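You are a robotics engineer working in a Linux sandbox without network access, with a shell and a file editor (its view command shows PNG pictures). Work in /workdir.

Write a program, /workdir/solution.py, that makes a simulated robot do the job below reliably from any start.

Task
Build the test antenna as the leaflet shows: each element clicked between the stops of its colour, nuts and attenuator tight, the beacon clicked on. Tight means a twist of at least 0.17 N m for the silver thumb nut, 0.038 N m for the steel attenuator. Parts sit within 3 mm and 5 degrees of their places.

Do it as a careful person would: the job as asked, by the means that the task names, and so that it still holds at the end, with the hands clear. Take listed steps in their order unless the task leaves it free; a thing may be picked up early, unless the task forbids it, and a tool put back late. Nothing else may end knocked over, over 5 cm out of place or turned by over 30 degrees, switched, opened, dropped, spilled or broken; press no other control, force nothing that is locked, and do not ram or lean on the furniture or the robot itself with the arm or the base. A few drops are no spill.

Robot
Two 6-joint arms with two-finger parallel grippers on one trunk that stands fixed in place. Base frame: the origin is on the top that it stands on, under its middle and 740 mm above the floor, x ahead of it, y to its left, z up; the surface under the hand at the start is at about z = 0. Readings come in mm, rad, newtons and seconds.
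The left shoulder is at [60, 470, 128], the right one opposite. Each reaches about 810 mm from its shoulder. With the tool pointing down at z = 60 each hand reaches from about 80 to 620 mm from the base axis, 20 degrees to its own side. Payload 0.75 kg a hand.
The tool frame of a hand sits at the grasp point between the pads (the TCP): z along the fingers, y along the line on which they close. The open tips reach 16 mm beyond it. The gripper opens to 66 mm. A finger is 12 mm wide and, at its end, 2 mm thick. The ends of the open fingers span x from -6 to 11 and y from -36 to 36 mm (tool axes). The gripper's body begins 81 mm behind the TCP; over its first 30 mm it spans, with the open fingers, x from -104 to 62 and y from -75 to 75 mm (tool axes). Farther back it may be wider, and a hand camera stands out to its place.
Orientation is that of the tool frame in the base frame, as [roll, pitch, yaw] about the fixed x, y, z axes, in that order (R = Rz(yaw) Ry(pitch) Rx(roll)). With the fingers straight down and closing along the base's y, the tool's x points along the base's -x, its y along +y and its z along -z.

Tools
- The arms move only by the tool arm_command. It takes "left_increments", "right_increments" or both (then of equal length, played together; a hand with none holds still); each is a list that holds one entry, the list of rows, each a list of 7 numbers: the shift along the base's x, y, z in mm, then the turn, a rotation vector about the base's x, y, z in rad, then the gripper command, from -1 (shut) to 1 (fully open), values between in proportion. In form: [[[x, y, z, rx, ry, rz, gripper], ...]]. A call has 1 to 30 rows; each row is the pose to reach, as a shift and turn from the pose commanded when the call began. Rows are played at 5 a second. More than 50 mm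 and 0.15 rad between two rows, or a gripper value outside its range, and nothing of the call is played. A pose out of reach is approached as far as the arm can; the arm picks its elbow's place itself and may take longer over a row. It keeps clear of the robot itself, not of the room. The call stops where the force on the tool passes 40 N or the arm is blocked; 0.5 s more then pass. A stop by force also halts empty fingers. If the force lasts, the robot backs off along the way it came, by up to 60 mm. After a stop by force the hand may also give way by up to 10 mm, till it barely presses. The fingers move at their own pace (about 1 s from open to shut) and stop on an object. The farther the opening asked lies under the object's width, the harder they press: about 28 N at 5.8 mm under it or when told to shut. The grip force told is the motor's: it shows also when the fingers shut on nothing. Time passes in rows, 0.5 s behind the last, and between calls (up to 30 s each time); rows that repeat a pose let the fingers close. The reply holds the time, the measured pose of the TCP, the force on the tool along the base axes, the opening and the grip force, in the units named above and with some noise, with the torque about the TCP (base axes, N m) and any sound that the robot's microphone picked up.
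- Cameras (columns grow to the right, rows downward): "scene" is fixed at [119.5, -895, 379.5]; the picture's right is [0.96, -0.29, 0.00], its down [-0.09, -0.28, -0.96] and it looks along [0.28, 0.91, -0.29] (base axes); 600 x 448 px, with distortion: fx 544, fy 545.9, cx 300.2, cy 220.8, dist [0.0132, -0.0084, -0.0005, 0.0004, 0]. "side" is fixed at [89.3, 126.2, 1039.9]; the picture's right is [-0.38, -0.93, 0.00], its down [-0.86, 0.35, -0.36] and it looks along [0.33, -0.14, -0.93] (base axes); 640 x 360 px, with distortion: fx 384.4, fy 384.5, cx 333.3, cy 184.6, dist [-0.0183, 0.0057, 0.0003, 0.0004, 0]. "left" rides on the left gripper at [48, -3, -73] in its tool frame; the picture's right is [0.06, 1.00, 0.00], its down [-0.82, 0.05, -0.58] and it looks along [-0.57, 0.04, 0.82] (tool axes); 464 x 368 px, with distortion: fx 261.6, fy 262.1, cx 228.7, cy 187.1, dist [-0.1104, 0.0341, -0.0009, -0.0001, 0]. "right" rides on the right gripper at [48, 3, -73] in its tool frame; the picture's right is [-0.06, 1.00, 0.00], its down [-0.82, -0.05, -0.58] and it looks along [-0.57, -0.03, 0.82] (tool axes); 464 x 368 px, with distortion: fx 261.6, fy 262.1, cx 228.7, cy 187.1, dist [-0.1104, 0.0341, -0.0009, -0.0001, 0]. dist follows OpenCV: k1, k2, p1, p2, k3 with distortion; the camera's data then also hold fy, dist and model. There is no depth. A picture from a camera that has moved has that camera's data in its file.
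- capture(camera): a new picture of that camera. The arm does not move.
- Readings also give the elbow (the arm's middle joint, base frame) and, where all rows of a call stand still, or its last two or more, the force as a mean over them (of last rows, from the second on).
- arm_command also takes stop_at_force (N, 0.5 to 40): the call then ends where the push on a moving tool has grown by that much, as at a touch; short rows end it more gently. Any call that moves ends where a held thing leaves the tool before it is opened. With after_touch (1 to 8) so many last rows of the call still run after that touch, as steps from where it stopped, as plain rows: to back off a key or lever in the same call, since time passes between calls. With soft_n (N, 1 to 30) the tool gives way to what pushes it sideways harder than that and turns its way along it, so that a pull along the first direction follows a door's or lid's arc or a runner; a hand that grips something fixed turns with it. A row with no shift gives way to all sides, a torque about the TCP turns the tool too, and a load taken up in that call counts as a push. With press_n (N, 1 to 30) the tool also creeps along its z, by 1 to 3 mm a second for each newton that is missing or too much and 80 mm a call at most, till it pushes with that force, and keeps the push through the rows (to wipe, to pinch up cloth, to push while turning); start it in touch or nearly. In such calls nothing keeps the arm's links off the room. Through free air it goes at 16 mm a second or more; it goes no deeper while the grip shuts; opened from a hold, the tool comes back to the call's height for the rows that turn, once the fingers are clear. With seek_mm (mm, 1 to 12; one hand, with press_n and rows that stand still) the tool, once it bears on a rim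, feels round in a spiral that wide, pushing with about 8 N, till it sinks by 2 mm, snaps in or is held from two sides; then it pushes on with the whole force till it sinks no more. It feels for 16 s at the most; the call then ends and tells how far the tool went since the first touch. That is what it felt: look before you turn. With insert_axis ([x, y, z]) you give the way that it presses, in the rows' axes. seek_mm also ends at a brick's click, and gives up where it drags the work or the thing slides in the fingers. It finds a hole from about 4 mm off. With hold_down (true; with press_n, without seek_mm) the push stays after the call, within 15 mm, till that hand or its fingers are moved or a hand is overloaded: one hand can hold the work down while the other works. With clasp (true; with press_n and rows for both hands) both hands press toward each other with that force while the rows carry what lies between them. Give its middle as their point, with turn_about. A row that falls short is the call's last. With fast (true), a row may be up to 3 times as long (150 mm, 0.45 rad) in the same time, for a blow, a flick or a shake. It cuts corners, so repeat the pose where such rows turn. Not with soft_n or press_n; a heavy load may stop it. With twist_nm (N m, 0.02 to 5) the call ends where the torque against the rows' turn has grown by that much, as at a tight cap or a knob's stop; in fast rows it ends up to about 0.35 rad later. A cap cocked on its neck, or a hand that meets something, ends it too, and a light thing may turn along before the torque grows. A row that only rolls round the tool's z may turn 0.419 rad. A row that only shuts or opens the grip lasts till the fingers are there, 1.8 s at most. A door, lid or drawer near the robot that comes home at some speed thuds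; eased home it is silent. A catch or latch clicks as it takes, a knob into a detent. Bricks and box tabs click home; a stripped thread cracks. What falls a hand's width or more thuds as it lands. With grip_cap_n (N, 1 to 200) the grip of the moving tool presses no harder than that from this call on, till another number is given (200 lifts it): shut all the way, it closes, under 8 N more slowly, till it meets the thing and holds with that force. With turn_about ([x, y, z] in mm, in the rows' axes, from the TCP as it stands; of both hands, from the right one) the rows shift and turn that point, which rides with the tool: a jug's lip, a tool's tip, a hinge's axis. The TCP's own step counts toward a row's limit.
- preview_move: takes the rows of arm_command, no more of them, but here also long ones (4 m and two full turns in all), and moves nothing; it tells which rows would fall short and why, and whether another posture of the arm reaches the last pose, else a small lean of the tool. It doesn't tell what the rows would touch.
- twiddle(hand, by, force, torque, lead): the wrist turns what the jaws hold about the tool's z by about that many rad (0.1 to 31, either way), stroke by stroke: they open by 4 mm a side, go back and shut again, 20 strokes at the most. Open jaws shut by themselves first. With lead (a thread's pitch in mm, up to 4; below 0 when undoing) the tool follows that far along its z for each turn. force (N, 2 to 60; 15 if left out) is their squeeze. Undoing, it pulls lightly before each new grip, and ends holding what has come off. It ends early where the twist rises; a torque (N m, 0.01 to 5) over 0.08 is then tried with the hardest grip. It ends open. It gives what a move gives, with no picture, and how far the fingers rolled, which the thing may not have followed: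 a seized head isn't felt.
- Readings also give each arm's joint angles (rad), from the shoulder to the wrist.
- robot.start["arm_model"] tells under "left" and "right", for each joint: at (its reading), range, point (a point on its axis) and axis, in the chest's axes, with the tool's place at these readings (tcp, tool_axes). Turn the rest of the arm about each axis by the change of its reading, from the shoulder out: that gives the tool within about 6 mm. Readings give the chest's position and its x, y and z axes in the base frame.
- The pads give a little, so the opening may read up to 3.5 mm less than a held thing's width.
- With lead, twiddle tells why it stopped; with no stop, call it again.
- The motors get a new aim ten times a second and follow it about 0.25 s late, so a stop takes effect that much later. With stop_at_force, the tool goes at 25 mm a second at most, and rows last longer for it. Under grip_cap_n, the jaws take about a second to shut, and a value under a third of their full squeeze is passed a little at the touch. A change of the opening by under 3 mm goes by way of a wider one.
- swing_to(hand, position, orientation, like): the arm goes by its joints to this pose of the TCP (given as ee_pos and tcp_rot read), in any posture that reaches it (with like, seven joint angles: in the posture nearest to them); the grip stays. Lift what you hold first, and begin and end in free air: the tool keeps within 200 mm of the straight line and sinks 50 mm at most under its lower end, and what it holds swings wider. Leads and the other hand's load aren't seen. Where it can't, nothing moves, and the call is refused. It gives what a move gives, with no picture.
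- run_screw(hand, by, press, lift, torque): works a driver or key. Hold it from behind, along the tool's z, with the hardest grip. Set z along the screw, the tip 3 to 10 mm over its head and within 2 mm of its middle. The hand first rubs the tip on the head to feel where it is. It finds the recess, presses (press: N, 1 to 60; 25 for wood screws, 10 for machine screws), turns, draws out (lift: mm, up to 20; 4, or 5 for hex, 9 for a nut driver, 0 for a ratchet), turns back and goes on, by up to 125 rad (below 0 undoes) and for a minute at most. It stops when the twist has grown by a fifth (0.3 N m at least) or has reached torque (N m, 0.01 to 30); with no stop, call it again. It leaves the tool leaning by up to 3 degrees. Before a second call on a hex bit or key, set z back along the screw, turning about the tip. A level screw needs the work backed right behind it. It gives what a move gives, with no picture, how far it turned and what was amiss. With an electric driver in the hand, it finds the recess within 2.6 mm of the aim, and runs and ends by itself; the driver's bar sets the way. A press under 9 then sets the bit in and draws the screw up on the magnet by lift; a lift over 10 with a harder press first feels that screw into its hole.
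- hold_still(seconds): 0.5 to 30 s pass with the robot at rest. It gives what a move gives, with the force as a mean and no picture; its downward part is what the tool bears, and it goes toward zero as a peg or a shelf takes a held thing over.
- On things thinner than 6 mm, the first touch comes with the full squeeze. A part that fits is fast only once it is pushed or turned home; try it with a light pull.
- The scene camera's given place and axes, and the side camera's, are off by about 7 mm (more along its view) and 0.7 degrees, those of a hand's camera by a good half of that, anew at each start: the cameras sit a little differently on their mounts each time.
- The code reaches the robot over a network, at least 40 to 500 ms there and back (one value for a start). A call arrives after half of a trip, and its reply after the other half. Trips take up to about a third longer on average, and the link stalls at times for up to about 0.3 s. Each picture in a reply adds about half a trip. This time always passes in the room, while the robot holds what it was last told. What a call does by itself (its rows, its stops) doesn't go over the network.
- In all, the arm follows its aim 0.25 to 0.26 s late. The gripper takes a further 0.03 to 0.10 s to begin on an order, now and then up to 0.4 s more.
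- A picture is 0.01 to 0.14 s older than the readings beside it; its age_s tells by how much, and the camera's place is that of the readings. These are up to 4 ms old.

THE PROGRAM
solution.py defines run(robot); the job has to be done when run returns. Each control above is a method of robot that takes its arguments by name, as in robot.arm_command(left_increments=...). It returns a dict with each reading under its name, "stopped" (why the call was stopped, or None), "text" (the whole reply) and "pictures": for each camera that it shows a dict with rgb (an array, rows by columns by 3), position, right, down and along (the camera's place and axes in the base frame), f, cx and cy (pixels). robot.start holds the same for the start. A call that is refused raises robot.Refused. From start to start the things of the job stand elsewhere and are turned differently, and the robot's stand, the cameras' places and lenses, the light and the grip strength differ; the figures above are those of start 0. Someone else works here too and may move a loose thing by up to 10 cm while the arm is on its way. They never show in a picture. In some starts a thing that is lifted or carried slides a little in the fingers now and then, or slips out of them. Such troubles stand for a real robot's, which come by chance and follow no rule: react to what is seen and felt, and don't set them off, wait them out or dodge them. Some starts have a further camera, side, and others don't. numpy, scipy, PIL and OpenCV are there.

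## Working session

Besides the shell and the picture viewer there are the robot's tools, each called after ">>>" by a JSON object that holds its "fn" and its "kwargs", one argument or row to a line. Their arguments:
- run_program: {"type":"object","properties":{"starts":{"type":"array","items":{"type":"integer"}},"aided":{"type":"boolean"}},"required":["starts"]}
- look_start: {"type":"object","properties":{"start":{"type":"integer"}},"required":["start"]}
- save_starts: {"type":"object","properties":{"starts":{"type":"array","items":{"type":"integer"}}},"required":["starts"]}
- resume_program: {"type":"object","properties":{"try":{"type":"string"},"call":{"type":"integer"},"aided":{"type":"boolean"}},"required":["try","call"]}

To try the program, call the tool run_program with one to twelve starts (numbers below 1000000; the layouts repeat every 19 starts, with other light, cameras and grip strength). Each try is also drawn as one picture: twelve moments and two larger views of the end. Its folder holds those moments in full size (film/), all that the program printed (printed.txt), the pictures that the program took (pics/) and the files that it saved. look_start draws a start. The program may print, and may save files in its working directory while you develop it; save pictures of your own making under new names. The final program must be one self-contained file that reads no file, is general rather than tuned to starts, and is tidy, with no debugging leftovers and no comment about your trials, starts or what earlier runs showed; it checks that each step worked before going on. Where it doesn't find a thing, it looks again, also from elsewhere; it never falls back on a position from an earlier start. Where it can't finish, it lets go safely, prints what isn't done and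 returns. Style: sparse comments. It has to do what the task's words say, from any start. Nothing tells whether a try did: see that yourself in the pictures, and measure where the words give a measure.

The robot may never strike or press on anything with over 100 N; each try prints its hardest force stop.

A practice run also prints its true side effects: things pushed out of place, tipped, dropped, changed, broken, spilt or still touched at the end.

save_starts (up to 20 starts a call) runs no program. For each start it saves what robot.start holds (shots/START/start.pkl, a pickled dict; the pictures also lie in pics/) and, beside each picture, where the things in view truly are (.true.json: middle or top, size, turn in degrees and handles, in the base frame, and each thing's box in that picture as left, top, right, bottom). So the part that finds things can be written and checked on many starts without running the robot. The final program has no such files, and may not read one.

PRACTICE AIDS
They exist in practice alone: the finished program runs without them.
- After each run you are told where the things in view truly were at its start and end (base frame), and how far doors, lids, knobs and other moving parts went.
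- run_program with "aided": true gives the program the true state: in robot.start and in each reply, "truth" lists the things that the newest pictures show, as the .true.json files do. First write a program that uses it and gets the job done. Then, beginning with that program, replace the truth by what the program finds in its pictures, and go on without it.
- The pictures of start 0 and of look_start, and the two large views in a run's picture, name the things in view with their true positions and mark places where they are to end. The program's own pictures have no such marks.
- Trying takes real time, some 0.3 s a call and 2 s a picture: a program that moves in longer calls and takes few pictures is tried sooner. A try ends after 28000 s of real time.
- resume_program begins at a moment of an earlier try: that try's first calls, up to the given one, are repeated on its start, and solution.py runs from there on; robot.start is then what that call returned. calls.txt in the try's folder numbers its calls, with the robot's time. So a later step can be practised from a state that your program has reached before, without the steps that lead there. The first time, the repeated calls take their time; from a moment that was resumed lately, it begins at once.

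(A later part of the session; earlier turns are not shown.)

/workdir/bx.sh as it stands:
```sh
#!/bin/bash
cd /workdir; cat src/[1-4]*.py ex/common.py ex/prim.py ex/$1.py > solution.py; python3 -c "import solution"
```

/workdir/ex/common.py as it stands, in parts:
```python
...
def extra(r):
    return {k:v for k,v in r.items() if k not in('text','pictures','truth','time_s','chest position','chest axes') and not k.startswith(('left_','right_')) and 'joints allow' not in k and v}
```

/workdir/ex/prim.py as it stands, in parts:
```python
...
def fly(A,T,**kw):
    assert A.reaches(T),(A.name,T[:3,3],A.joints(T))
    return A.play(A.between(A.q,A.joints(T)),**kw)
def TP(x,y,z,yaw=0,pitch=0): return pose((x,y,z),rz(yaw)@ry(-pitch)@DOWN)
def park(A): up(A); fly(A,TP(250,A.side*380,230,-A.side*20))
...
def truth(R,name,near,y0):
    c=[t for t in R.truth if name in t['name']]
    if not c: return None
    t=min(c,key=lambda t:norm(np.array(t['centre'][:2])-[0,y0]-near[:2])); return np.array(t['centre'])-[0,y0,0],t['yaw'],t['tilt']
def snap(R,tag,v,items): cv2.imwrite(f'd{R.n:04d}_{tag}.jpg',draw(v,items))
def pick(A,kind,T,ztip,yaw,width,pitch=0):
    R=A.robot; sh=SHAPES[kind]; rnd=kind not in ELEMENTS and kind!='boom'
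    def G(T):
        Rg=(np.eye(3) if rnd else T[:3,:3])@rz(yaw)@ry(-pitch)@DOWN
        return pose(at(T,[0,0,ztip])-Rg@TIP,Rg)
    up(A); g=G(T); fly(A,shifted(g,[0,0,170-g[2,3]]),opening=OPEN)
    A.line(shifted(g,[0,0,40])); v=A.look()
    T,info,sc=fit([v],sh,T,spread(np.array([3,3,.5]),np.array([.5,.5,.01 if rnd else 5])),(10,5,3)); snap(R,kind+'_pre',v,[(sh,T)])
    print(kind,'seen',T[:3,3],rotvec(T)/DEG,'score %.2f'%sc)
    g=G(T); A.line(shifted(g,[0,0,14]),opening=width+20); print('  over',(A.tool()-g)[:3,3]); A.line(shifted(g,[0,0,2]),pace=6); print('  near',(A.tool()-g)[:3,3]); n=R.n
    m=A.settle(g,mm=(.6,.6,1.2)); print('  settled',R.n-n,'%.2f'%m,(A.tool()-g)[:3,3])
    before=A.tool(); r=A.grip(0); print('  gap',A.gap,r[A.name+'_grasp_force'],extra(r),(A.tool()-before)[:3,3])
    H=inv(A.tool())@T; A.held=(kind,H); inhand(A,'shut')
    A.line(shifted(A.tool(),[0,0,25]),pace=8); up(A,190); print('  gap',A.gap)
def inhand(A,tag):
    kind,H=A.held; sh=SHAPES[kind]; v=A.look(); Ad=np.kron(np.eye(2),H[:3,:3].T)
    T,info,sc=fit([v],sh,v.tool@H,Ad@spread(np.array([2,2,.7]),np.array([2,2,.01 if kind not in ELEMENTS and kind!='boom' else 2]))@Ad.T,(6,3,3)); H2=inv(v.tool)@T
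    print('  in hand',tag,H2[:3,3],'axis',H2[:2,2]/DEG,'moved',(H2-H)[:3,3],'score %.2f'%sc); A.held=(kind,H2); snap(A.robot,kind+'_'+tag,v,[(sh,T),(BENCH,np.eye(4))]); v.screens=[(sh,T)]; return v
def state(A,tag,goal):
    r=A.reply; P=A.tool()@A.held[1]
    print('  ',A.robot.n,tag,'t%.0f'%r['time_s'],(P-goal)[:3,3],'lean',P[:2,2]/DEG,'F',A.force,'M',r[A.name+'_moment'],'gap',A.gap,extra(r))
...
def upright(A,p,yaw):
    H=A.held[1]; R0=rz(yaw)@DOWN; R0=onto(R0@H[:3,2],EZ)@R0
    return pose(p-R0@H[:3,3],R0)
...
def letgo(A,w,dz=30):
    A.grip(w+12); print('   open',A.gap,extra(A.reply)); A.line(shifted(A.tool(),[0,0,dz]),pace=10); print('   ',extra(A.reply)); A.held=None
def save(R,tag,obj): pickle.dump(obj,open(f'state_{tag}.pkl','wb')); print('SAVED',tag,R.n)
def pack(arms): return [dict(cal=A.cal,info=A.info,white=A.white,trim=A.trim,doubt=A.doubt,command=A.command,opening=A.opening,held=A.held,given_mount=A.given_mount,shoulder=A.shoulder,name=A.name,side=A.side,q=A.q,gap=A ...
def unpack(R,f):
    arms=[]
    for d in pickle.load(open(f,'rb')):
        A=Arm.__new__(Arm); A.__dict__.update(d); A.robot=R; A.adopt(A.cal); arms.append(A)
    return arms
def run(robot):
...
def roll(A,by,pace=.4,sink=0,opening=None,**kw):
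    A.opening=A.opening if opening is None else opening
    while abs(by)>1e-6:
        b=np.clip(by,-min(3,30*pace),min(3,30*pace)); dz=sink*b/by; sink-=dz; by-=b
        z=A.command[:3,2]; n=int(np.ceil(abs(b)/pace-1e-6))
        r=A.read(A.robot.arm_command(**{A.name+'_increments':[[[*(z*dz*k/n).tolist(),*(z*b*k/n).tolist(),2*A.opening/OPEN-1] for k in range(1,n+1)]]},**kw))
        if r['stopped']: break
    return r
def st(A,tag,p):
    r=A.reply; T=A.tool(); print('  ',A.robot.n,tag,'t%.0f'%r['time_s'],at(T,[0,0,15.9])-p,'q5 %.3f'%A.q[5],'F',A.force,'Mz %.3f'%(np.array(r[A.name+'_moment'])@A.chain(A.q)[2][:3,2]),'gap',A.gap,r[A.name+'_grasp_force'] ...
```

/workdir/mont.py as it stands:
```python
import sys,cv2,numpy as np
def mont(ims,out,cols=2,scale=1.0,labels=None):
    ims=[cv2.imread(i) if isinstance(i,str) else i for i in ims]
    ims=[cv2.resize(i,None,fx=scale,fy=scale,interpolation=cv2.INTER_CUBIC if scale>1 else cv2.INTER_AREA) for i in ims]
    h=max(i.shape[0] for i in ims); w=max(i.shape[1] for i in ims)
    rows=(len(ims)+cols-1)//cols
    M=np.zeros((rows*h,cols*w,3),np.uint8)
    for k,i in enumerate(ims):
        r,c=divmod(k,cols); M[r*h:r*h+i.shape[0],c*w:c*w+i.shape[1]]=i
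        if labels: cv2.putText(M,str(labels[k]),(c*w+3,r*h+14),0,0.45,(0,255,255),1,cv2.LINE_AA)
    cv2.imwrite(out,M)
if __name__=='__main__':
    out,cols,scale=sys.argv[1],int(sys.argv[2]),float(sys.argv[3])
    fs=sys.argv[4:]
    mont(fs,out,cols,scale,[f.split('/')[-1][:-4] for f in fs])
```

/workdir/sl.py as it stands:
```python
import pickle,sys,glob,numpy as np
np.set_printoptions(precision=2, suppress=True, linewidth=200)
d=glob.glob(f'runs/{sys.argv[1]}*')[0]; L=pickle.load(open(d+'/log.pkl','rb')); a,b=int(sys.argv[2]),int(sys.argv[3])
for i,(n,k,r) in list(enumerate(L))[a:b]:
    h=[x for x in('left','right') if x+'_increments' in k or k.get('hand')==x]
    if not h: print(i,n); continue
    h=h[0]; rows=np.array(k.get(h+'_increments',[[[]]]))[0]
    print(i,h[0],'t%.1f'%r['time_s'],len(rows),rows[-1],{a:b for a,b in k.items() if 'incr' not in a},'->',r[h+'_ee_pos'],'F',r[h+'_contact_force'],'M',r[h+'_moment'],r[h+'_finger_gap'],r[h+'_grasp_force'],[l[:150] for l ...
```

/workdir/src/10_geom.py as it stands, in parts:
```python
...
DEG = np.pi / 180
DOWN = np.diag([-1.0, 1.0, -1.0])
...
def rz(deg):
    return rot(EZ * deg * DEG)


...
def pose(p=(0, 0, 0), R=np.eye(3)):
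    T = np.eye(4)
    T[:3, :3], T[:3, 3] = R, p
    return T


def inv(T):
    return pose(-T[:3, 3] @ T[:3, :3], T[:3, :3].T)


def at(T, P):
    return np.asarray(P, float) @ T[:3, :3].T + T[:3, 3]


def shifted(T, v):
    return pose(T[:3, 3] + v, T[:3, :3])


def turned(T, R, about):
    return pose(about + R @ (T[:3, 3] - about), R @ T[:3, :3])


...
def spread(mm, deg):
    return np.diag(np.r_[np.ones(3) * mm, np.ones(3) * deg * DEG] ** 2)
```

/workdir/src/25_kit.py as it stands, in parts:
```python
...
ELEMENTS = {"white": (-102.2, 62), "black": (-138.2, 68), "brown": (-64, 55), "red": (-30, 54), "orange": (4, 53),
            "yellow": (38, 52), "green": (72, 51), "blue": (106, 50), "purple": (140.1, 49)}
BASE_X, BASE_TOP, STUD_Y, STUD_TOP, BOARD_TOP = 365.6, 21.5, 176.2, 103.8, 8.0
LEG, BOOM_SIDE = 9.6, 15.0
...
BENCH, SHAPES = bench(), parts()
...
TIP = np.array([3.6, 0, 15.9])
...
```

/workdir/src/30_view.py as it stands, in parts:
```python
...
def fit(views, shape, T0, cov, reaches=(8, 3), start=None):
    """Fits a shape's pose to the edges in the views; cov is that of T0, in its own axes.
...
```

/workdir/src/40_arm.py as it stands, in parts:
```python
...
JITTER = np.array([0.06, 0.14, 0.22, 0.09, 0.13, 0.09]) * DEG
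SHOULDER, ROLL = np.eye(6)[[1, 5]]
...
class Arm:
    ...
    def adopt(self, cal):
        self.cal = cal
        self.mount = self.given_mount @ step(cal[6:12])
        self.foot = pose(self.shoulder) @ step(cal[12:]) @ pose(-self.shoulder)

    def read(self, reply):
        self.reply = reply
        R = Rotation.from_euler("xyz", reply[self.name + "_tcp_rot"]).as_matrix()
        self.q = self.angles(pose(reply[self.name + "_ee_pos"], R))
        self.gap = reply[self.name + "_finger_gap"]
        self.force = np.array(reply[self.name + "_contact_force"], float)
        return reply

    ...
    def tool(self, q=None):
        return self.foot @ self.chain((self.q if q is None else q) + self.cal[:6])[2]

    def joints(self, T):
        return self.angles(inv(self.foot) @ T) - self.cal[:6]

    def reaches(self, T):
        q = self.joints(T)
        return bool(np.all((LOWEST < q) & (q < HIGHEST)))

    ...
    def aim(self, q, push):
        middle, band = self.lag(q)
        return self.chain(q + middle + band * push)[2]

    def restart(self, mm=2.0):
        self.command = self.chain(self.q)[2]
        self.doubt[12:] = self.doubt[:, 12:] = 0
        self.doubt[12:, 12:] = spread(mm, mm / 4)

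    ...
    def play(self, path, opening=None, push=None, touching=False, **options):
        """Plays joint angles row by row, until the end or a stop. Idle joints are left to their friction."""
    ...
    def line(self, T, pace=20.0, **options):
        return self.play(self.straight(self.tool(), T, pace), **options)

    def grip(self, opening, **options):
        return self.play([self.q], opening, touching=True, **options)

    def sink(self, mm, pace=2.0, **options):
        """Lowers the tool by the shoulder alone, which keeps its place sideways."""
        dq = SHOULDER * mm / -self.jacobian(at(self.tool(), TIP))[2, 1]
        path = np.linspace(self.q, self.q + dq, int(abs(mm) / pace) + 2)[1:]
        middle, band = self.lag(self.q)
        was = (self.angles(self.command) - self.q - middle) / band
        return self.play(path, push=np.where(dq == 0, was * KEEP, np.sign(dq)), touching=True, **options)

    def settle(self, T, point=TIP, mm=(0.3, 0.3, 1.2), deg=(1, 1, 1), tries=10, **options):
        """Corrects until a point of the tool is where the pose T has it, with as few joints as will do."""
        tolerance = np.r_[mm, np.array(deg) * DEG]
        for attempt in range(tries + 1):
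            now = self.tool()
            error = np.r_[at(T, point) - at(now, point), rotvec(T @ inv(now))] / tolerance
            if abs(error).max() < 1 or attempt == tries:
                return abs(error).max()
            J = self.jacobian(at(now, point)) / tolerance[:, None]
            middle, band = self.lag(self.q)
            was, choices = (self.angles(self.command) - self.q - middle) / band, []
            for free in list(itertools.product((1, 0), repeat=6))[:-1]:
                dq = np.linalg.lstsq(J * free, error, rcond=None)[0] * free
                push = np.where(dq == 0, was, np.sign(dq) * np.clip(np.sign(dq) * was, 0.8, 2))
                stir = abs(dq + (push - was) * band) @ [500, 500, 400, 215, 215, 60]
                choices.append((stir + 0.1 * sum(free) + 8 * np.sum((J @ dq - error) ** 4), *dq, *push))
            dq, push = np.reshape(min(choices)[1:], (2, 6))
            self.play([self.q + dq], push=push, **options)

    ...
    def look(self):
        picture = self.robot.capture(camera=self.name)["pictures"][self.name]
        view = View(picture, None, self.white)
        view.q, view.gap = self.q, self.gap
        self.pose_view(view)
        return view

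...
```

>>> {"fn": "run_program", "kwargs": {
  "starts": [17],
  "aided": true
}}

```text
start 17: the program ran to its end; ended at 179 s after 161 calls; force stops 0; side effects: none; picture: runs/017_start17/film.png
truly, at the start (base frame, mm): aluminium boom middle [273.0, -110.0, 24.0], turned -90.0 degrees; black post middle [116.0, -3.0, 23.0], turned -67.0 degrees; cream bush middle [231.0, 128.0, 14.0], turned 38.0 degrees; black post middle [463.0, -230.0, 31.0], turned -47.0 degrees; cream bush middle [394.0, -350.0, 14.0], turned 0.0 degrees; silver thumb nut middle [295.0, 126.0, 15.0], turned -90.0 degrees; silver thumb nut middle [305.0, -340.0, 16.0], turned 56.0 degrees; black reflector middle [463.0, -397.0, 24.0], turned -171.0 degrees; white dipole middle [549.0, 211.0, 20.0], turned 44.0 degrees; brown director middle [436.0, -288.0, 24.0], turned 28.0 degrees; red director middle [473.0, -36.0, 24.0], turned 5.0 degrees; orange director middle [219.0, -419.0, 19.0], turned -107.0 degrees; yellow director middle [457.0, 40.0, 24.0], turned 96.0 degrees; green director middle [526.0, -449.0, 16.0], turned 118.0 degrees; blue director middle [343.0, 179.0, 24.0], turned 95.0 degrees; purple director middle [192.0, -62.0, 16.0], turned 58.0 degrees
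truly, at the end (base frame, mm): aluminium boom middle [273.0, -110.0, 24.0], turned -90.0 degrees; black post middle [116.0, -3.0, 23.0], turned -67.0 degrees; cream bush middle [231.0, 128.0, 14.0], turned 38.0 degrees; black post middle [463.0, -230.0, 31.0], turned -47.0 degrees; cream bush middle [394.0, -350.0, 14.0], turned 0.0 degrees; silver thumb nut middle [295.0, 126.0, 15.0], turned -90.0 degrees; silver thumb nut middle [305.0, -340.0, 16.0], turned 56.0 degrees; black reflector middle [463.0, -397.0, 24.0], turned -171.0 degrees; white dipole middle [549.0, 211.0, 20.0], turned 44.0 degrees; brown director middle [436.0, -288.0, 24.0], turned 28.0 degrees; red director middle [473.0, -36.0, 24.0], turned 5.0 degrees; orange director middle [219.0, -419.0, 19.0], turned -107.0 degrees; yellow director middle [457.0, 40.0, 24.0], turned 96.0 degrees; green director middle [526.0, -449.0, 16.0], turned 118.0 degrees; blue director middle [343.0, 179.0, 24.0], turned 95.0 degrees; purple director middle [192.0, -62.0, 16.0], turned 58.0 degrees
[array([334.56, 117.73, 277.29]), array([ 298.56, -191.34,  305.21])]
[ 0.94  0.19 13.98] [ 0.42  0.66 -0.29] 5 [-0.23  0.07  0.35] [ 0.41 -0.15 -2.49] [-0.   -0.01 -0.13  0.   -0.09 -0.02]
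[-0.59  1.01 15.5 ] [-0.42  1.03  0.3 ] 1 [-0.14  0.23 -0.32] [ 0.5 -0.4 -3.2] [-0.   -0.05 -0.13 -0.   -0.09 -0.02]
[ 0.24 -0.3  17.39] [ 0.15 -0.24  0.21] 0 [ 0.15 -0.24  0.21] [ 0.07  0.04 -5.38] [ 0.   -0.02 -0.11  0.   -0.07 -0.02]
[ 0.   -0.16 15.  ] [ 0.1  -0.07  0.5 ] 0 [ 0.1  -0.07  0.5 ] [-0.37  0.31 -5.98] [ 0.01 -0.02 -0.11  0.   -0.05 -0.03]
[ 0.02 -0.37 16.6 ] [ 0.38 -0.27 -0.8 ] 5 [-0.1  -0.23  0.91] [ 0.23  0.13 -3.89] [ 0.   -0.03 -0.17  0.   -0.03 -0.04]
[ 0.13 -0.02 14.69] [-0.47  0.51  0.8 ] 1 [ 0.07 -0.19 -1.  ] [ 0.24 -0.07 -4.49] [-0.01 -0.02 -0.19  0.   -0.05 -0.03]
[-0.08 -0.12 15.29] [ 0.59 -0.26  0.01] 4 [ 0.16 -0.16 -0.29] [ 1.05 -0.22 -3.78] [-0.   -0.03 -0.15 -0.   -0.05 -0.04]
[-0.41  0.42 15.59] [ 0.33 -0.34  0.31] 10 [ 0.46 -0.    0.41] [-0.53  0.52 -3.46] [-0.02 -0.02 -0.16  0.   -0.07 -0.03]
[-0.74  0.45 14.61] [ 0.12 -0.31 -0.6 ] 10 [ 0.81 -0.03  0.62] [ 0.48  0.05 -4.66] [-0.02 -0.02 -0.17 -0.01 -0.08 -0.03]
[ 0.42 -0.62 14.  ] [ 0.01 -0.98  3.59] 3 [ 0.02  0.2  -0.61] [-0.43 -0.68 -5.97] [-0.02 -0.01 -0.15 -0.01 -0.06 -0.02]
[ 0.56  0.06 15.09] [0.27 0.43 0.09] 3 [0.08 0.12 0.68] [-0.09 -0.48 -5.07] [-0.01 -0.01 -0.16 -0.02 -0.07 -0.03]
[-1.1   0.14 14.6 ] [-0.4  -0.56  0.2 ] 10 [0.53 0.06 0.62] [-0.37 -1.18 -3.76] [-0.01 -0.01 -0.21 -0.02 -0.09 -0.02]
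[ 0.08 -0.02 15.3 ] [ 0.35  0.26 -0.51] 1 [ 0.23  0.28 -0.91] [ 0.32 -0.34 -3.98] [-0.01 -0.01 -0.21 -0.04 -0.09 -0.01]
[-0.6  0.  15.7] [-0.59  0.38  0.01] 1 [ 0.07  0.23 -0.69] [ 0.51 -0.42 -4.89] [-0.01  0.01 -0.21 -0.05 -0.09 -0.03]
[-0.09 -0.95 14.5 ] [0.94 0.46 0.69] 9 [-0.13 -0.05 -0.17] [-0.29 -0.2  -2.97] [-0.02  0.   -0.2  -0.04 -0.06 -0.07]
[ 0.01 -0.23 14.6 ] [ 0.25 -0.08  0.69] 0 [ 0.25 -0.08  0.69] [-0.5   0.5  -5.07] [-0.03  0.01 -0.19 -0.04 -0.07 -0.09]
[-0.47  1.55 14.59] [-0.17  1.08 -0.01] 5 [ 0.07 -0.25 -0.39] [-0.42  0.27 -5.67] [-0.03  0.02 -0.18 -0.04 -0.02 -0.11]
[-0.47 -0.56 13.89] [-0.61 -0.61  0.61] 10 [ 0.43  0.21 -0.57] [-0.01 -0.73 -4.37] [-0.03 -0.   -0.19 -0.03 -0.04 -0.1 ]
[-0.1  -0.02 15.2 ] [-0.39  0.03  0.5 ] 1 [-0.25 -0.09  0.19] [-0.1  -0.08 -3.69] [-0.03 -0.   -0.19 -0.03 -0.04 -0.09]
[ 0.68 -0.69 16.01] [ 0.24 -0.47  0.39] 1 [-0.21 -0.14 -0.5 ] [-0.27  0.25 -5.65] [-0.03  0.   -0.19 -0.03 -0.05 -0.08]
```

```bash
cd /workdir; python3 - <<'E'
s=open('src/40_arm.py').read()
a=s.index("    def sink("); b=s.index("    def settle(")
s=s[:a]+'''    def roll(self, to, pace=0.42, **options):
        goal = self.q + ROLL * (to - self.q[5])
        path = np.linspace(self.q, goal, int(abs(to - self.q[5]) / pace) + 2)[1:]
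        return self.play(path, touching=True, fast=pace > 0.14, **options)

'''+s[b:]
s=s.replace("mm=(0.3, 0.3, 1.2), deg=(1, 1, 1), tries=10","mm=(0.5, 0.5, 1.2), deg=(1, 1, 1), tries=5")
open('src/40_arm.py','w').write(s)
s=open('ex/prim.py').read()
s=s.replace("A.adopt(A.cal); arms.append(A)","A.adopt(A.cal); arms.append(A)\n        if 'trim' not in d: A.trim=np.zeros(12); A.doubt=np.diag(np.tile(JITTER,3)**2/2); A.restart(3); A.command=A.aim(A.q,A.slack)")
open('ex/prim.py','w').write(s)
E
cat > ex/e3.py <<'E'
N0=209
def main(R):
    y0=-110; arms=L,Rr=unpack(R,'/workdir/runs/012_start17/state_nut.pkl'); A=L
    tip=np.array([BASE_X,STUD_Y,STUD_TOP])+[-.2,.1,0]; T=upright(A,tip,-45); goal=pose(tip)
    for z in (25,12,4): A.line(shifted(T,[0,0,z]),pace=5)
    for z in (-3,-4.5):
        r=A.line(shifted(T,[0,0,z]),pace=2,touching=True); state(A,z,goal)
    T=shifted(T,[0,0,-4])
    A.play([A.joints(shifted(turned(T,rz(-a),tip),[0,0,-a/360])) for a in np.arange(8,170,8)],touching=True); state(A,'first',goal)
    z=at(A.tool(),TIP)[2]-1
    for k in range(11):
        A.grip(34); A.roll(2.8)
        G=pose([*tip[:2],z+15.9],DOWN); q=A.joints(G); q[5]=2.8; G=A.tool(q)
        n=R.n; A.settle(G,np.array([0,0,12.]),mm=(.8,.8,1.2),deg=(1,1,5),tries=4); st(A,'back %d'%(R.n-n),tip)
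        A.grip(0,grip_cap_n=6)
        r=A.roll(-2.8,twist_nm=.1); st(A,'turn',tip); z-=.85
        if k>3 or r['stopped']: A.look(); print('  truth',truth(R,'nut',tip,y0))
        if r['stopped'] and k>3: break
    A.grip(34); A.roll(1.5); A.grip(0,grip_cap_n=200); st(A,'hard',tip); save(R,'seat',pack(arms))
    for k in range(12): roll(A,.03 if k<8 else .1); st(A,'tight',tip)
    A.look(); print('  truth',truth(R,'nut',tip,y0))
E
./bx.sh e3
```

```text
(no output)
```

>>> {"fn": "resume_program", "kwargs": {
  "try": "012_start17",
  "call": 209,
  "aided": true
}}

```text
start 17: the program ran to its end; ended at 354 s after 81 calls; force stops 0; side effects: yg nut is still touched; picture: runs/018_start17/film.png
truly, at the start (base frame, mm): aluminium boom middle [273.0, -110.0, 24.0], turned -90.0 degrees; black post middle [116.0, -3.0, 23.0], turned -67.0 degrees; cream bush middle [231.0, 128.0, 14.0], turned 38.0 degrees; black post middle [463.0, -230.0, 31.0], turned -47.0 degrees; cream bush middle [394.0, -350.0, 14.0], turned 0.0 degrees; silver thumb nut middle [295.0, 126.0, 15.0], turned -90.0 degrees; silver thumb nut middle [305.0, -340.0, 16.0], turned 56.0 degrees; black reflector middle [463.0, -397.0, 24.0], turned -171.0 degrees; white dipole middle [549.0, 211.0, 20.0], turned 44.0 degrees; brown director middle [436.0, -288.0, 24.0], turned 28.0 degrees; red director middle [473.0, -36.0, 24.0], turned 5.0 degrees; orange director middle [219.0, -419.0, 19.0], turned -107.0 degrees; yellow director middle [457.0, 40.0, 24.0], turned 96.0 degrees; green director middle [526.0, -449.0, 16.0], turned 118.0 degrees; blue director middle [343.0, 179.0, 24.0], turned 95.0 degrees; purple director middle [192.0, -62.0, 16.0], turned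 58.0 degrees
truly, at the end (base frame, mm): aluminium boom middle [366.0, -110.0, 89.0], turned -90.0 degrees; black post middle [365.0, 67.0, 45.0], turned -68.0 degrees; cream bush middle [365.0, 66.0, 74.0], turned 36.0 degrees; black post middle [366.0, -286.0, 45.0], turned -47.0 degrees; cream bush middle [366.0, -286.0, 74.0], turned -41.0 degrees; silver thumb nut middle [366.0, 66.0, 102.0], turned -111.0 degrees; silver thumb nut middle [306.0, -340.0, 16.0], turned 56.0 degrees; black reflector middle [463.0, -397.0, 24.0], turned -171.0 degrees; white dipole middle [549.0, 211.0, 20.0], turned 44.0 degrees; brown director middle [436.0, -288.0, 24.0], turned 28.0 degrees; red director middle [473.0, -36.0, 24.0], turned 5.0 degrees; orange director middle [219.0, -419.0, 19.0], turned -107.0 degrees; yellow director middle [457.0, 40.0, 24.0], turned 96.0 degrees; green director middle [526.0, -449.0, 16.0], turned 118.0 degrees; blue director middle [343.0, 179.0, 24.0], turned 95.0 degrees; purple director middle [192.0, -62.0, 16.0], turned 58.0 degrees
 turn t282 [ 0.31  0.18 -1.76] q5 -2.790 F [-1.5  1.4  0.1] Mz -0.014 gap 23.0 6.8 []
   240 back 3 t290 [-0.08 -0.4  -3.8 ] q5 2.803 F [ 2.1 -2.8  0.8] Mz 0.011 gap 34.1 0.1 []
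   243 turn t295 [-0.43  0.43 -5.62] q5 -2.788 F [-2.2  4.5 -0.8] Mz -0.006 gap 22.6 6.0 []
   246 back 0 t300 [-0.21  0.73 -4.93] q5 2.788 F [-1.7  4.  -2.9] Mz 0.003 gap 33.7 0.1 []
   249 turn t305 [ 0.13  0.5  -3.8 ] q5 -2.787 F [ 2.6 -3.  -0.5] Mz 0.013 gap 22.8 4.3 []
   256 back 4 t313 [-0.82 -0.09 -6.84] q5 2.805 F [ 5.3 -8.  -0.5] Mz -0.001 gap 34.1 0.1 []
   259 turn t319 [-0.4   0.7  -7.64] q5 -2.790 F [ 5.  -6.7  0.6] Mz -0.031 gap 22.8 5.8 []
  truth (array([365., 176., 103.]), -48.0, 0)
   264 back 1 t325 [ 0.35  0.44 -6.7 ] q5 2.797 F [ 2.1 -1.5  0.6] Mz -0.041 gap 33.8 0.0 []
   267 turn t331 [ 0.12  0.44 -7.4 ] q5 -2.790 F [-3.8  2.5 -0.5] Mz -0.023 gap 22.8 6.6 []
  truth (array([365., 176., 102.]), -2.0, 0)
   271 back 0 t336 [ 0.22  0.76 -6.51] q5 2.788 F [ 0.5 -1.6  0.2] Mz -0.015 gap 33.6 0.2 []
   273 turn t340 [-0.82  0.16 -6.31] q5 0.969 F [-2.6  2.9  0.2] Mz -0.013 gap 23.3 4.4 ['stopped in row 6 (left hand): the torque grew by the amount asked; the commanded pose is n']
  truth (array([365., 176., 102.]), -99.0, 0)
   277 hard t344 [ 1.87  1.51 -1.37] q5 1.532 F [-2.8  3.4 -2.6] Mz 0.053 gap 23.6 33.2 []
SAVED seat 277
   278 tight t345 [ 1.87  1.43 -1.38] q5 1.519 F [-4.9  4.8 -4.7] Mz -0.150 gap 23.6 32.7 []
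   279 tight t345 [ 1.86  1.43 -1.38] q5 1.490 F [-4.1  3.9 -2.8] Mz -0.199 gap 23.6 33.0 []
   280 tight t346 [ 1.86  1.42 -1.38] q5 1.460 F [-3.9  3.2 -3.7] Mz -0.216 gap 23.6 33.2 []
   281 tight t347 [ 1.77  1.31 -1.37] q5 1.432 F [-3.7  2.8 -4. ] Mz -0.198 gap 23.6 33.3 []
   282 tight t348 [ 1.87  1.31 -1.37] q5 1.404 F [-1.2  0.2 -0.8] Mz -0.236 gap 23.6 32.8 []
   283 tight t349 [ 1.86  1.22 -1.37] q5 1.378 F [-2.   2.1 -3.8] Mz -0.262 gap 23.6 32.8 []
   284 tight t349 [ 1.86  1.19 -1.46] q5 1.344 F [ 1.3 -2.3  0.4] Mz -0.265 gap 23.6 33.1 []
   285 tight t350 [ 1.96  1.17 -1.34] q5 1.317 F [-1.5  0.7 -0.6] Mz -0.297 gap 23.6 32.8 []
   286 tight t351 [ 2.18  1.07 -1.25] q5 1.213 F [ 1.6 -0.6  0.5] Mz -0.201 gap 23.7 33.0 []
   287 tight t352 [ 2.77  0.89 -1.29] q5 1.103 F [-0.6  1.2 -1.1] Mz -0.118 gap 23.6 32.8 []
   288 tight t353 [ 3.09  0.69 -1.09] q5 0.996 F [-1.1  0.9 -1.1] Mz 0.015 gap 23.1 32.6 []
   289 tight t354 [ 3.18  0.41 -0.94] q5 0.891 F [0.4 0.1 0. ] Mz 0.082 gap 22.6 32.9 []
  truth (array([366., 176., 102.]), -111.0, 0)
```

```bash
cd /workdir; cat >> ex/prim.py <<'E'
def up(A,z=150):
    T=A.tool()
    while z>T[2,3]+5 and not A.reaches(shifted(T,[0,0,z-T[2,3]])): z-=5
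    if T[2,3]<z-5: A.line(shifted(T,[0,0,z-T[2,3]]))
def state(A,tag,goal):
    r=A.reply; P=A.tool()@A.held[1]
    print('  ',A.robot.n,tag,(P-goal)[:3,3],P[:2,2]/DEG,'F',A.force,'gap',A.gap,[str(v)[:60] for k,v in extra(r).items() if not k.startswith('stopped in')])
BOOM=pose((BASE_X,0,79.5),rz(-90))
def element(A,kind,p,yaw,pitch,off,y0):
    R=A.robot; yaw=(yaw+180)%180-180; w=21.8 if kind=='white' else 13.6
    pick(A,kind,pose(p,rz(yaw)),19.5,90,w,pitch)
    goal=BOOM@pose((ELEMENTS[kind][0],0,BOOM_SIDE-LEG)); T=goal@inv(A.held[1])
    fly(A,shifted(T,[0,0,36])); A.line(shifted(T,[0,0,22])); v=inhand(A,'hover')
    B,info,sc=fit([v],SHAPES['boom'],BOOM,spread(np.array([1,1,.4]),.05),(5,3)); print('  boom',(B-BOOM)[:3,3],'%.2f'%sc); snap(R,kind+'_boom',v,[(SHAPES['boom'],B)])
    goal=B@pose((ELEMENTS[kind][0],0,BOOM_SIDE-LEG)); T=goal@inv(A.held[1])
    for z in (13,8,4,1,-1,-3,-5,-7,-9):
        r=A.line(shifted(T,[0,off*(z>-3),z]),pace=3,touching=z<10); state(A,z,goal)
        if r['stopped'] or 'lick' in r['text']: break
    inhand(A,'on'); letgo(A,w,25); A.look(); print('  truth',truth(R,kind+' ' +('d' if kind!='black' else 'r'),goal[:3,3],y0))
E
sed -i 's/170-g\[2,3\]/140-g[2,3]/; s/up(A,190)/up(A,160)/' ex/prim.py
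cat > ex/e6.py <<'E'
N0=277
def main(R):
    y0=-110; arms=L,Rr=unpack(R,'/workdir/runs/018_start17/state_seat.pkl'); A=L
    A.grip(40); c=A.command; T=shifted(A.tool(),[0,0,40]); A.line(T); print('rise',(A.tool()-T)[:3,3]); park(L); park(Rr)
    element(Rr,'brown',(436,-178,8),28,0,0,y0)
    element(Rr,'green',(526,-339,0),118,20,1.5,y0); park(Rr)
    element(L,'white',(549,321,0),44,20,0,y0); park(L); save(R,'dip',pack(arms))
    fly(Rr,TP(420,0,110,45)); Rr.look(); print([t for t in R.truth if 'att' in t['name'] or 'bea' in t['name']])
E
./bx.sh e6
```

```text
(no output)
```

>>> {"fn": "resume_program", "kwargs": {
  "try": "018_start17",
  "call": 277,
  "aided": true
}}

```text
start 17: the program ran to its end; ended at 449 s after 95 calls; force stops 0; side effects: none; picture: runs/019_start17/film.png
truly, at the start (base frame, mm): aluminium boom middle [273.0, -110.0, 24.0], turned -90.0 degrees; black post middle [116.0, -3.0, 23.0], turned -67.0 degrees; cream bush middle [231.0, 128.0, 14.0], turned 38.0 degrees; black post middle [463.0, -230.0, 31.0], turned -47.0 degrees; cream bush middle [394.0, -350.0, 14.0], turned 0.0 degrees; silver thumb nut middle [295.0, 126.0, 15.0], turned -90.0 degrees; silver thumb nut middle [305.0, -340.0, 16.0], turned 56.0 degrees; black reflector middle [463.0, -397.0, 24.0], turned -171.0 degrees; white dipole middle [549.0, 211.0, 20.0], turned 44.0 degrees; brown director middle [436.0, -288.0, 24.0], turned 28.0 degrees; red director middle [473.0, -36.0, 24.0], turned 5.0 degrees; orange director middle [219.0, -419.0, 19.0], turned -107.0 degrees; yellow director middle [457.0, 40.0, 24.0], turned 96.0 degrees; green director middle [526.0, -449.0, 16.0], turned 118.0 degrees; blue director middle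 [343.0, 179.0, 24.0], turned 95.0 degrees; purple director middle [192.0, -62.0, 16.0], turned 58.0 degrees
truly, at the end (base frame, mm): aluminium boom middle [366.0, -110.0, 89.0], turned -90.0 degrees; black post middle [365.0, 67.0, 45.0], turned -68.0 degrees; cream bush middle [365.0, 67.0, 74.0], turned 36.0 degrees; black post middle [366.0, -286.0, 45.0], turned -47.0 degrees; cream bush middle [366.0, -285.0, 74.0], turned -41.0 degrees; silver thumb nut middle [366.0, 66.0, 102.0], turned -99.0 degrees; silver thumb nut middle [306.0, -340.0, 16.0], turned 56.0 degrees; black reflector middle [463.0, -397.0, 24.0], turned -171.0 degrees; white dipole middle [366.0, -8.0, 106.0], turned 90.0 degrees; brown director middle [366.0, -46.0, 102.0], turned 92.0 degrees; red director middle [473.0, -36.0, 24.0], turned 5.0 degrees; orange director middle [219.0, -419.0, 19.0], turned -107.0 degrees; yellow director middle [457.0, 40.0, 24.0], turned 96.0 degrees; green director middle [366.0, -182.0, 102.0], turned 87.0 degrees; blue director middle [343.0, 179.0, 24.0], turned 95.0 degrees; purple director middle [192.0, -62.0, 16.0], turned 58.0 degrees
 0.35   0.17 -60.37] score 0.92
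  over [ 1.11 -0.79 13.78]
  near [ 2.64  2.04 10.37]
  settled 5 7.48 [3.38 3.25 8.94]
  gap 12.8 33.3 {} [-2.78 -0.94 -5.41]
  in hand shut [13.85  0.27 37.01] axis [-20.01  -0.36] moved [0.57 1.97 0.15] score 0.72
  gap 12.8
  in hand hover [14.    0.86 37.25] axis [-20.81  -1.71] moved [0.15 0.59 0.24] score 0.82
  boom [-0.33  0.24  1.48] 0.88
   326 13 [ 0.82  0.91 13.28] [ 0.18 -0.36] F [-5.1 -7.7 -2. ] gap 12.8 []
   327 8 [-0.15  1.11  6.73] [0.21 0.07] F [1.8 1.5 3.6] gap 12.8 []
   328 4 [-0.41  1.89  3.41] [ 0.22 -0.05] F [1.8 1.  4.3] gap 12.8 []
   329 1 [-0.17  0.74  0.74] [0.12 0.18] F [ 0.8 -1.   7.6] gap 12.8 []
   330 -1 [-0.28  0.54 -0.16] [0.12 0.18] F [-0.8  1.2 12.7] gap 12.8 ['snap']
   331 -3 [-0.03  0.57 -0.25] [-0.11  0.02] F [-3.  -0.7 16.4] gap 12.8 []
   332 -5 [ 0.07  0.58 -0.26] [-0.29 -0.25] F [-2.7  1.1 17.2] gap 12.8 []
   333 -7 [ 0.26  0.65 -0.35] [-0.59 -0.45] F [-5.8 -5.4 12.8] gap 12.8 []
   334 -9 [ 0.34  0.66 -0.34] [-0.71 -0.45] F [-5.5 -4.  18.1] gap 12.8 []
  in hand on [14.54  0.75 36.98] axis [-21.95  -1.19] moved [ 0.54 -0.11 -0.27] score 0.82
   open 25.8 {}
    {}
  truth (array([366., -72., 102.]), 87.0, 0)
white seen [548.97 321.33  -0.29] [  -0.75    0.23 -136.22] score 0.86
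  over [-1.92 -0.59 15.73]
  near [-1.6  -0.38  1.81]
  settled 5 1.73 [ 0.57 -1.17  2.08]
  gap 20.7 33.2 {} [-0.1   0.08  0.28]
  in hand shut [12.85 -0.01 36.55] axis [-20.2   0.2] moved [ 1.15 -0.39  0.34] score 0.80
  gap 20.7
  in hand hover [13.2  -0.27 36.36] axis [-20.85   0.64] moved [ 0.35 -0.26 -0.19] score 0.80
  boom [-0.34  0.44  0.33] 0.78
   357 13 [ 1.79 -0.23 15.22] [-0.23 -0.05] F [  8.4 -16.7   2.3] gap 20.7 []
   358 8 [ 0.73 -0.85  9.79] [-0.25  0.01] F [  7.4 -15.1   1.8] gap 20.7 []
   359 4 [-0.01 -0.89  6.82] [-0.27  0.24] F [  6.3 -14.6   2.8] gap 20.7 []
   360 1 [ 0.05 -0.31  1.17] [-0.11  0.01] F [-5.1  9.8  1.8] gap 20.7 ['snap']
   361 -1 [ 0.02 -0.35  0.9 ] [-0.08  0.22] F [  8.2 -16.    2.8] gap 20.7 []
   362 -3 [ 0.3  -0.3   0.99] [-0.38  0.16] F [ 0.8 -5.7 14.4] gap 20.7 []
   363 -5 [ 0.36 -0.34  0.99] [-0.48  0.23] F [-1.5 -3.2 15. ] gap 20.7 []
   364 -7 [ 0.36 -0.34  0.99] [-0.48  0.23] F [ 0.  -3.2 17. ] gap 20.7 []
   365 -9 [ 0.71 -0.43  1.01] [-0.75  0.38] F [ 0.3 -3.3 19.2] gap 20.7 []
  in hand on [13.79 -0.08 36.73] axis [-23.05   0.37] moved [0.59 0.19 0.37] score 0.84
   open 34.1 {}
    {}
  truth (array([366., 102., 106.]), 90.0, 0)
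SAVED dip 370
[]
```

```bash
cd /workdir; head -40 runs/019_start17/printed.txt;  python3 mont.py v/a.png 3 0.6 runs/019_start17/d*_{pre,boom,on}.jpg
```

```text
rise [ 2.29 -1.05  8.53]
brown seen [ 435.83 -178.19    7.98] [  -0.      0.26 -152.6 ] score 0.89
  over [ 0.85 -0.96 12.62]
  near [ 0.94 -0.12  0.46]
  settled 1 0.70 [ 0.12 -0.43 -0.82]
  gap 12.8 33.1 {} [-0.39 -0.01 -0.09]
  in hand shut [ 4.1  -0.11 34.68] axis [-0.32  0.98] moved [ 0.27 -0.65  0.19] score 0.83
  gap 12.8
  in hand hover [ 4.18 -0.33 34.74] axis [-0.4   1.09] moved [ 0.08 -0.22  0.07] score 0.82
  boom [0.07 0.02 0.59] 0.86
   295 13 [ 0.22 -0.02 12.62] [ 0.08 -0.04] F [2.5 2.9 3.9] gap 12.8 []
   296 8 [0.97 0.4  8.01] [-0.09 -0.17] F [3.3 3.9 3.9] gap 12.8 []
   297 4 [-0.28  0.95  5.01] [-0.2  -0.17] F [-0.4 -1.3  2.8] gap 12.8 []
   298 1 [ 0.15 -0.07  1.23] [-0.15 -0.06] F [0.8 2.8 4. ] gap 12.8 []
   299 -1 [ 0.08 -0.08  1.03] [-0.03 -0.05] F [-4.1 -5.7  2.7] gap 12.8 []
   300 -3 [-0.06 -0.19 -0.07] [-0.15 -0.06] F [ 4.   5.7 16. ] gap 12.8 ['snap']
   301 -5 [-0.14 -0.09 -0.08] [-0.19 -0.23] F [ 2.9  4.3 16.4] gap 12.8 []
   302 -7 [-0.08 -0.02 -0.09] [-0.3  -0.35] F [ 3.   3.  17.6] gap 12.8 []
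   303 -9 [-0.03  0.12 -0.11] [-0.41 -0.59] F [ 1.5  2.6 19.7] gap 12.8 []
  in hand on [ 4.34 -0.66 34.71] axis [-0.83  2.13] moved [ 0.16 -0.33 -0.04] score 0.84
   open 26.0 {}
    {}
  truth (array([366.,  64., 102.]), 92.0, 0)
green seen [ 525.24 -339.71   -0.12] [  0.35   0.17 -60.37] score 0.92
  over [ 1.11 -0.79 13.78]
  near [ 2.64  2.04 10.37]
  settled 5 7.48 [3.38 3.25 8.94]
  gap 12.8 33.3 {} [-2.78 -0.94 -5.41]
  in hand shut [13.85  0.27 37.01] axis [-20.01  -0.36] moved [0.57 1.97 0.15] score 0.72
  gap 12.8
  in hand hover [14.    0.86 37.25] axis [-20.81  -1.71] moved [0.15 0.59 0.24] score 0.82
  boom [-0.33  0.24  1.48] 0.88
   326 13 [ 0.82  0.91 13.28] [ 0.18 -0.36] F [-5.1 -7.7 -2. ] gap 12.8 []
   327 8 [-0.15  1.11  6.73] [0.21 0.07] F [1.8 1.5 3.6] gap 12.8 []
   328 4 [-0.41  1.89  3.41] [ 0.22 -0.05] F [1.8 1.  4.3] gap 12.8 []
   329 1 [-0.17  0.74  0.74] [0.12 0.18] F [ 0.8 -1.   7.6] gap 12.8 []
   330 -1 [-0.28  0.54 -0.16] [0.12 0.18] F [-0.8  1.2 12.7] gap 12.8 ['snap']
   331 -3 [-0.03  0.57 -0.25] [-0.11  0.02] F [-3.  -0.7 16.4] gap 12.8 []
   332 -5 [ 0.07  0.58 -0.26] [-0.29 -0.25] F [-2.7  1.1 17.2] gap 12.8 []
   333 -7 [ 0.26  0.65 -0.35] [-0.59 -0.45] F [-5.8 -5.4 12.8] gap 12.8 []
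```

View /workdir/v/a.png

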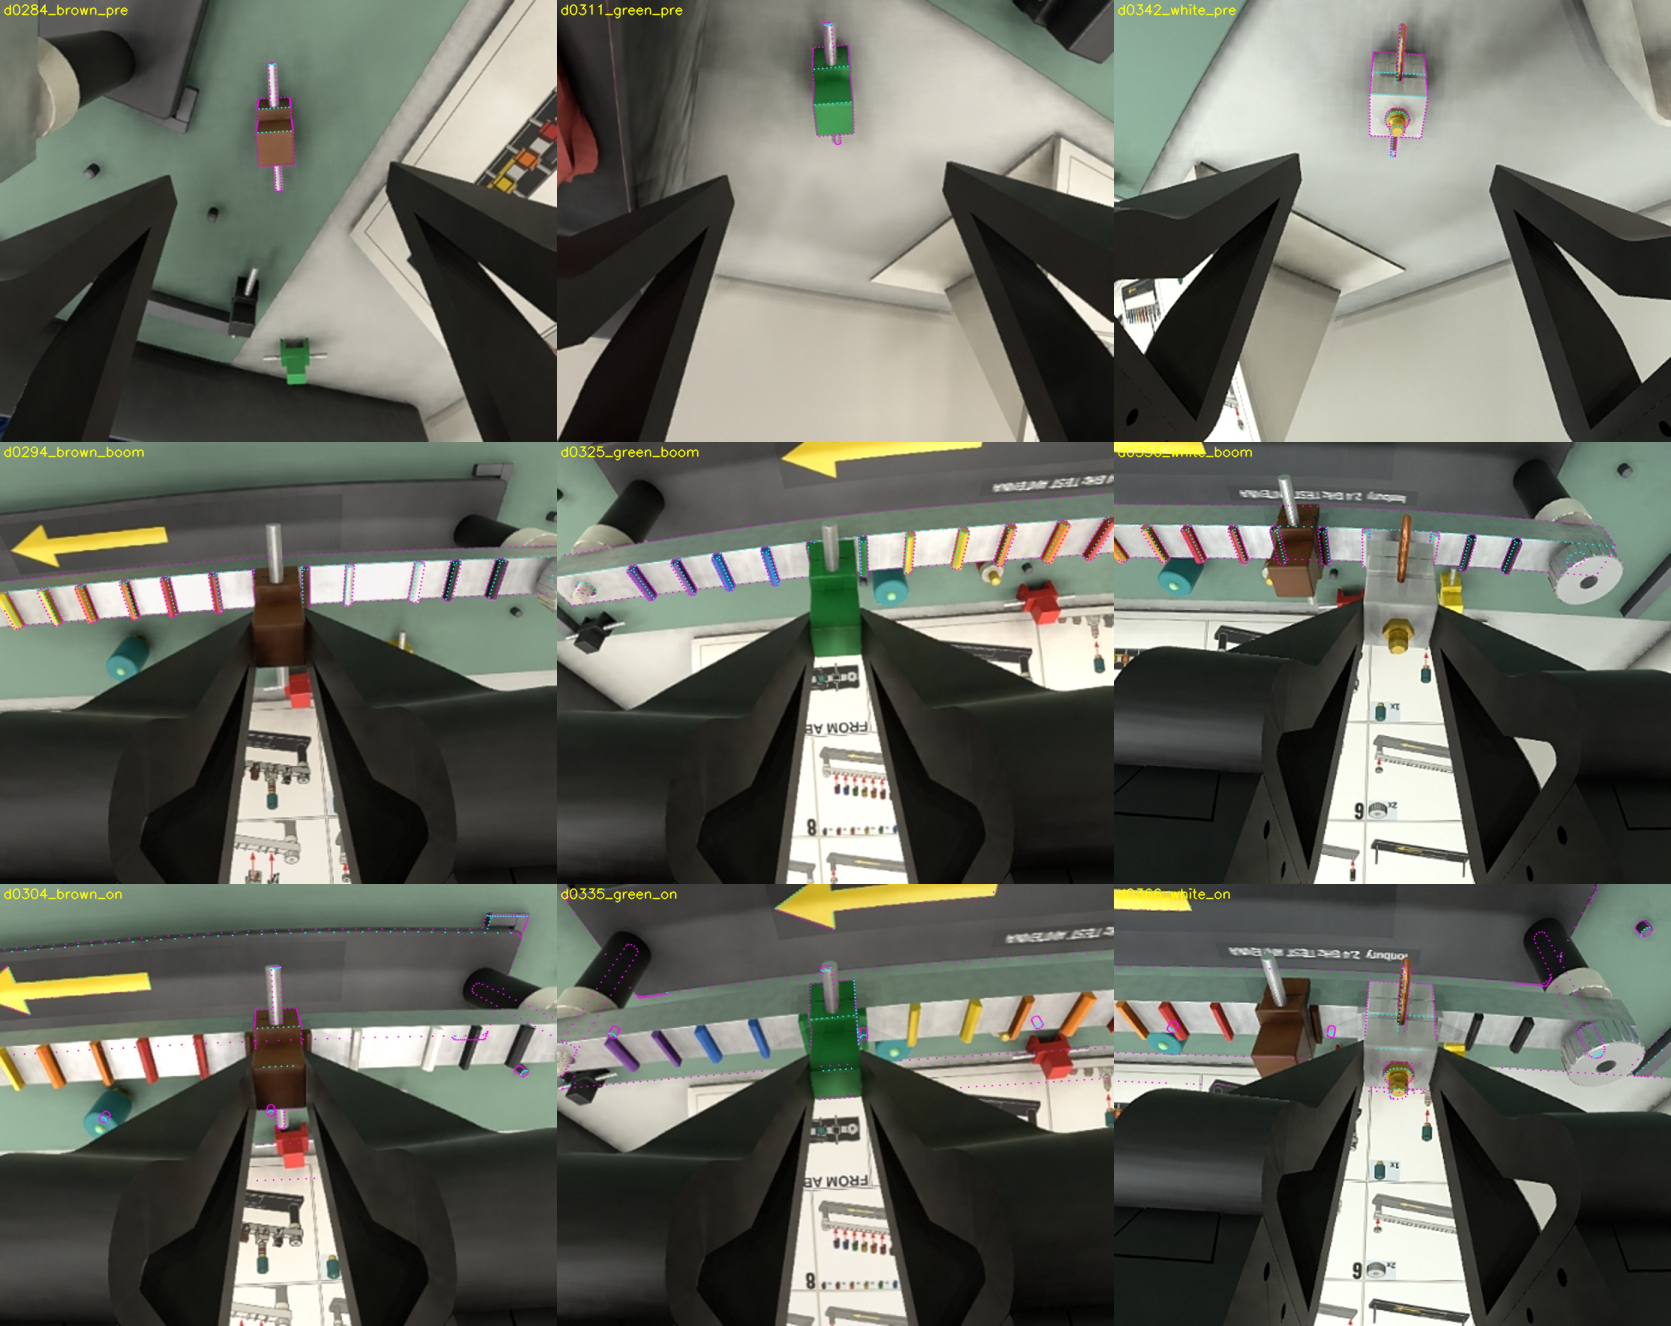

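```bash
cd /workdir; python3 sl.py 019 23 24; sed -i 's/        self.command = self.chain(self.q)\[2\]/        self.command = self.aim(self.q, 0)/; /self.command = self.aim(self.q, 0.3 \* SHOULDER)/d' src/40_arm.py
cat > ex/e7.py <<'E'
N0=370
def onto_top(A,sh,W,ztop,yaw,zs):
    R=A.robot; tip=at(W,[0,0,ztop]); T=upright(A,tip,yaw)
    fly(A,shifted(T,-20*T[:3,0]+[0,0,20])); A.line(shifted(T,-20*T[:3,0]+[0,0,12])); v=inhand(A,'hover')
    S,info,sc=fit([v],sh,W,spread(np.array([1,1,.4]),np.array([.3,.3,1])),(5,3)); print('  target',(S-W)[:3,3],'%.2f'%sc); snap(R,'target',v,[(sh,S)])
    tip=at(S,[0,0,ztop]); T=upright(A,tip,yaw); goal=pose(tip)
    for z in zs:
        r=A.line(shifted(T,[0,0,z]),pace=3,touching=z<1); state(A,z,goal)
        if 'snap' in r['text']: break
    return T,goal,tip
def main(R):
    y0=-110; arms=L,Rr=unpack(R,'/workdir/runs/019_start17/state_dip.pkl'); A=Rr; yaw=150
    pick(A,'attenuator',pose((433,22,8)),12,yaw,13.6)
    W=BOOM@pose((ELEMENTS['white'][0],0,BOOM_SIDE-LEG+.8))
    T,goal,tip=onto_top(A,SHAPES['white'],W,39,yaw,(10,4,-1,-3,-5)); inhand(A,'on')
    T=shifted(T,[0,0,(A.tool()-T)[2,3]-1])
    A.play([A.joints(shifted(turned(T,rz(-a),tip),[0,0,-a/360])) for a in np.arange(8,230,8)],touching=True); state(A,'first',goal)
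    z=at(A.tool(),TIP)[2]-1
    for k in range(8):
        A.grip(24); A.roll(-2.8)
        G=pose([*tip[:2],z+15.9],DOWN); q=A.joints(G); q[5]=-2.8; G=A.tool(q)
        n=R.n; A.settle(G,np.array([0,0,12.]),mm=(.8,.8,1.2),deg=(1,1,5),tries=4); st(A,'back %d'%(R.n-n),tip)
        v=A.look(); print('  truth',truth(R,'atten',tip,y0),truth(R,'dipole',tip,y0))
        A.grip(0,grip_cap_n=5)
        r=A.roll(2.8,twist_nm=.04); st(A,'turn',tip); z-=.5
        if r['stopped'] and k>1: break
    A.grip(24); A.roll(0); A.settle(shifted(A.tool(),np.r_[tip[:2],z]-at(A.tool(),[1.5,0,15.9]))); v=A.look(); snap(R,'seat',v,[]); print('  truth',truth(R,'atten',tip,y0)); A.grip(0,grip_cap_n=200); st(A,'hard',tip); save(R,'seat',pack(arms))
    for k in range(12): roll(A,.04 if k<8 else .15); st(A,'tight',tip)
    A.look(); print('  truth',truth(R,'atten',tip,y0)); letgo(A,14,30); up(A)
    t=truth(R,'atten',tip,y0); W=pose([*tip[:2],t[0][2]-17 if t else tip[2]-5])
    pick(A,'beacon',pose((450,-60,8)),22,yaw,21.4); up(A,200)
    onto_top(A,SHAPES['attenuator'],W,34,yaw,(10,4,-1,-3,-5,-7,-9,-11)); inhand(A,'on'); letgo(A,22,20); A.look(); print(truth(R,'beacon',tip,y0))
E
./bx.sh e7
```

```text
23 r t370.4 2 [-0.55 -0.7  -3.51 -0.    0.   -0.   -1.  ] {} -> [366.4, -44.9, 122.6] F [4.0, 5.7, 16.0] M [-0.49, 0.28, 0.04] 12.8 33.3 ['heard: snap']
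```

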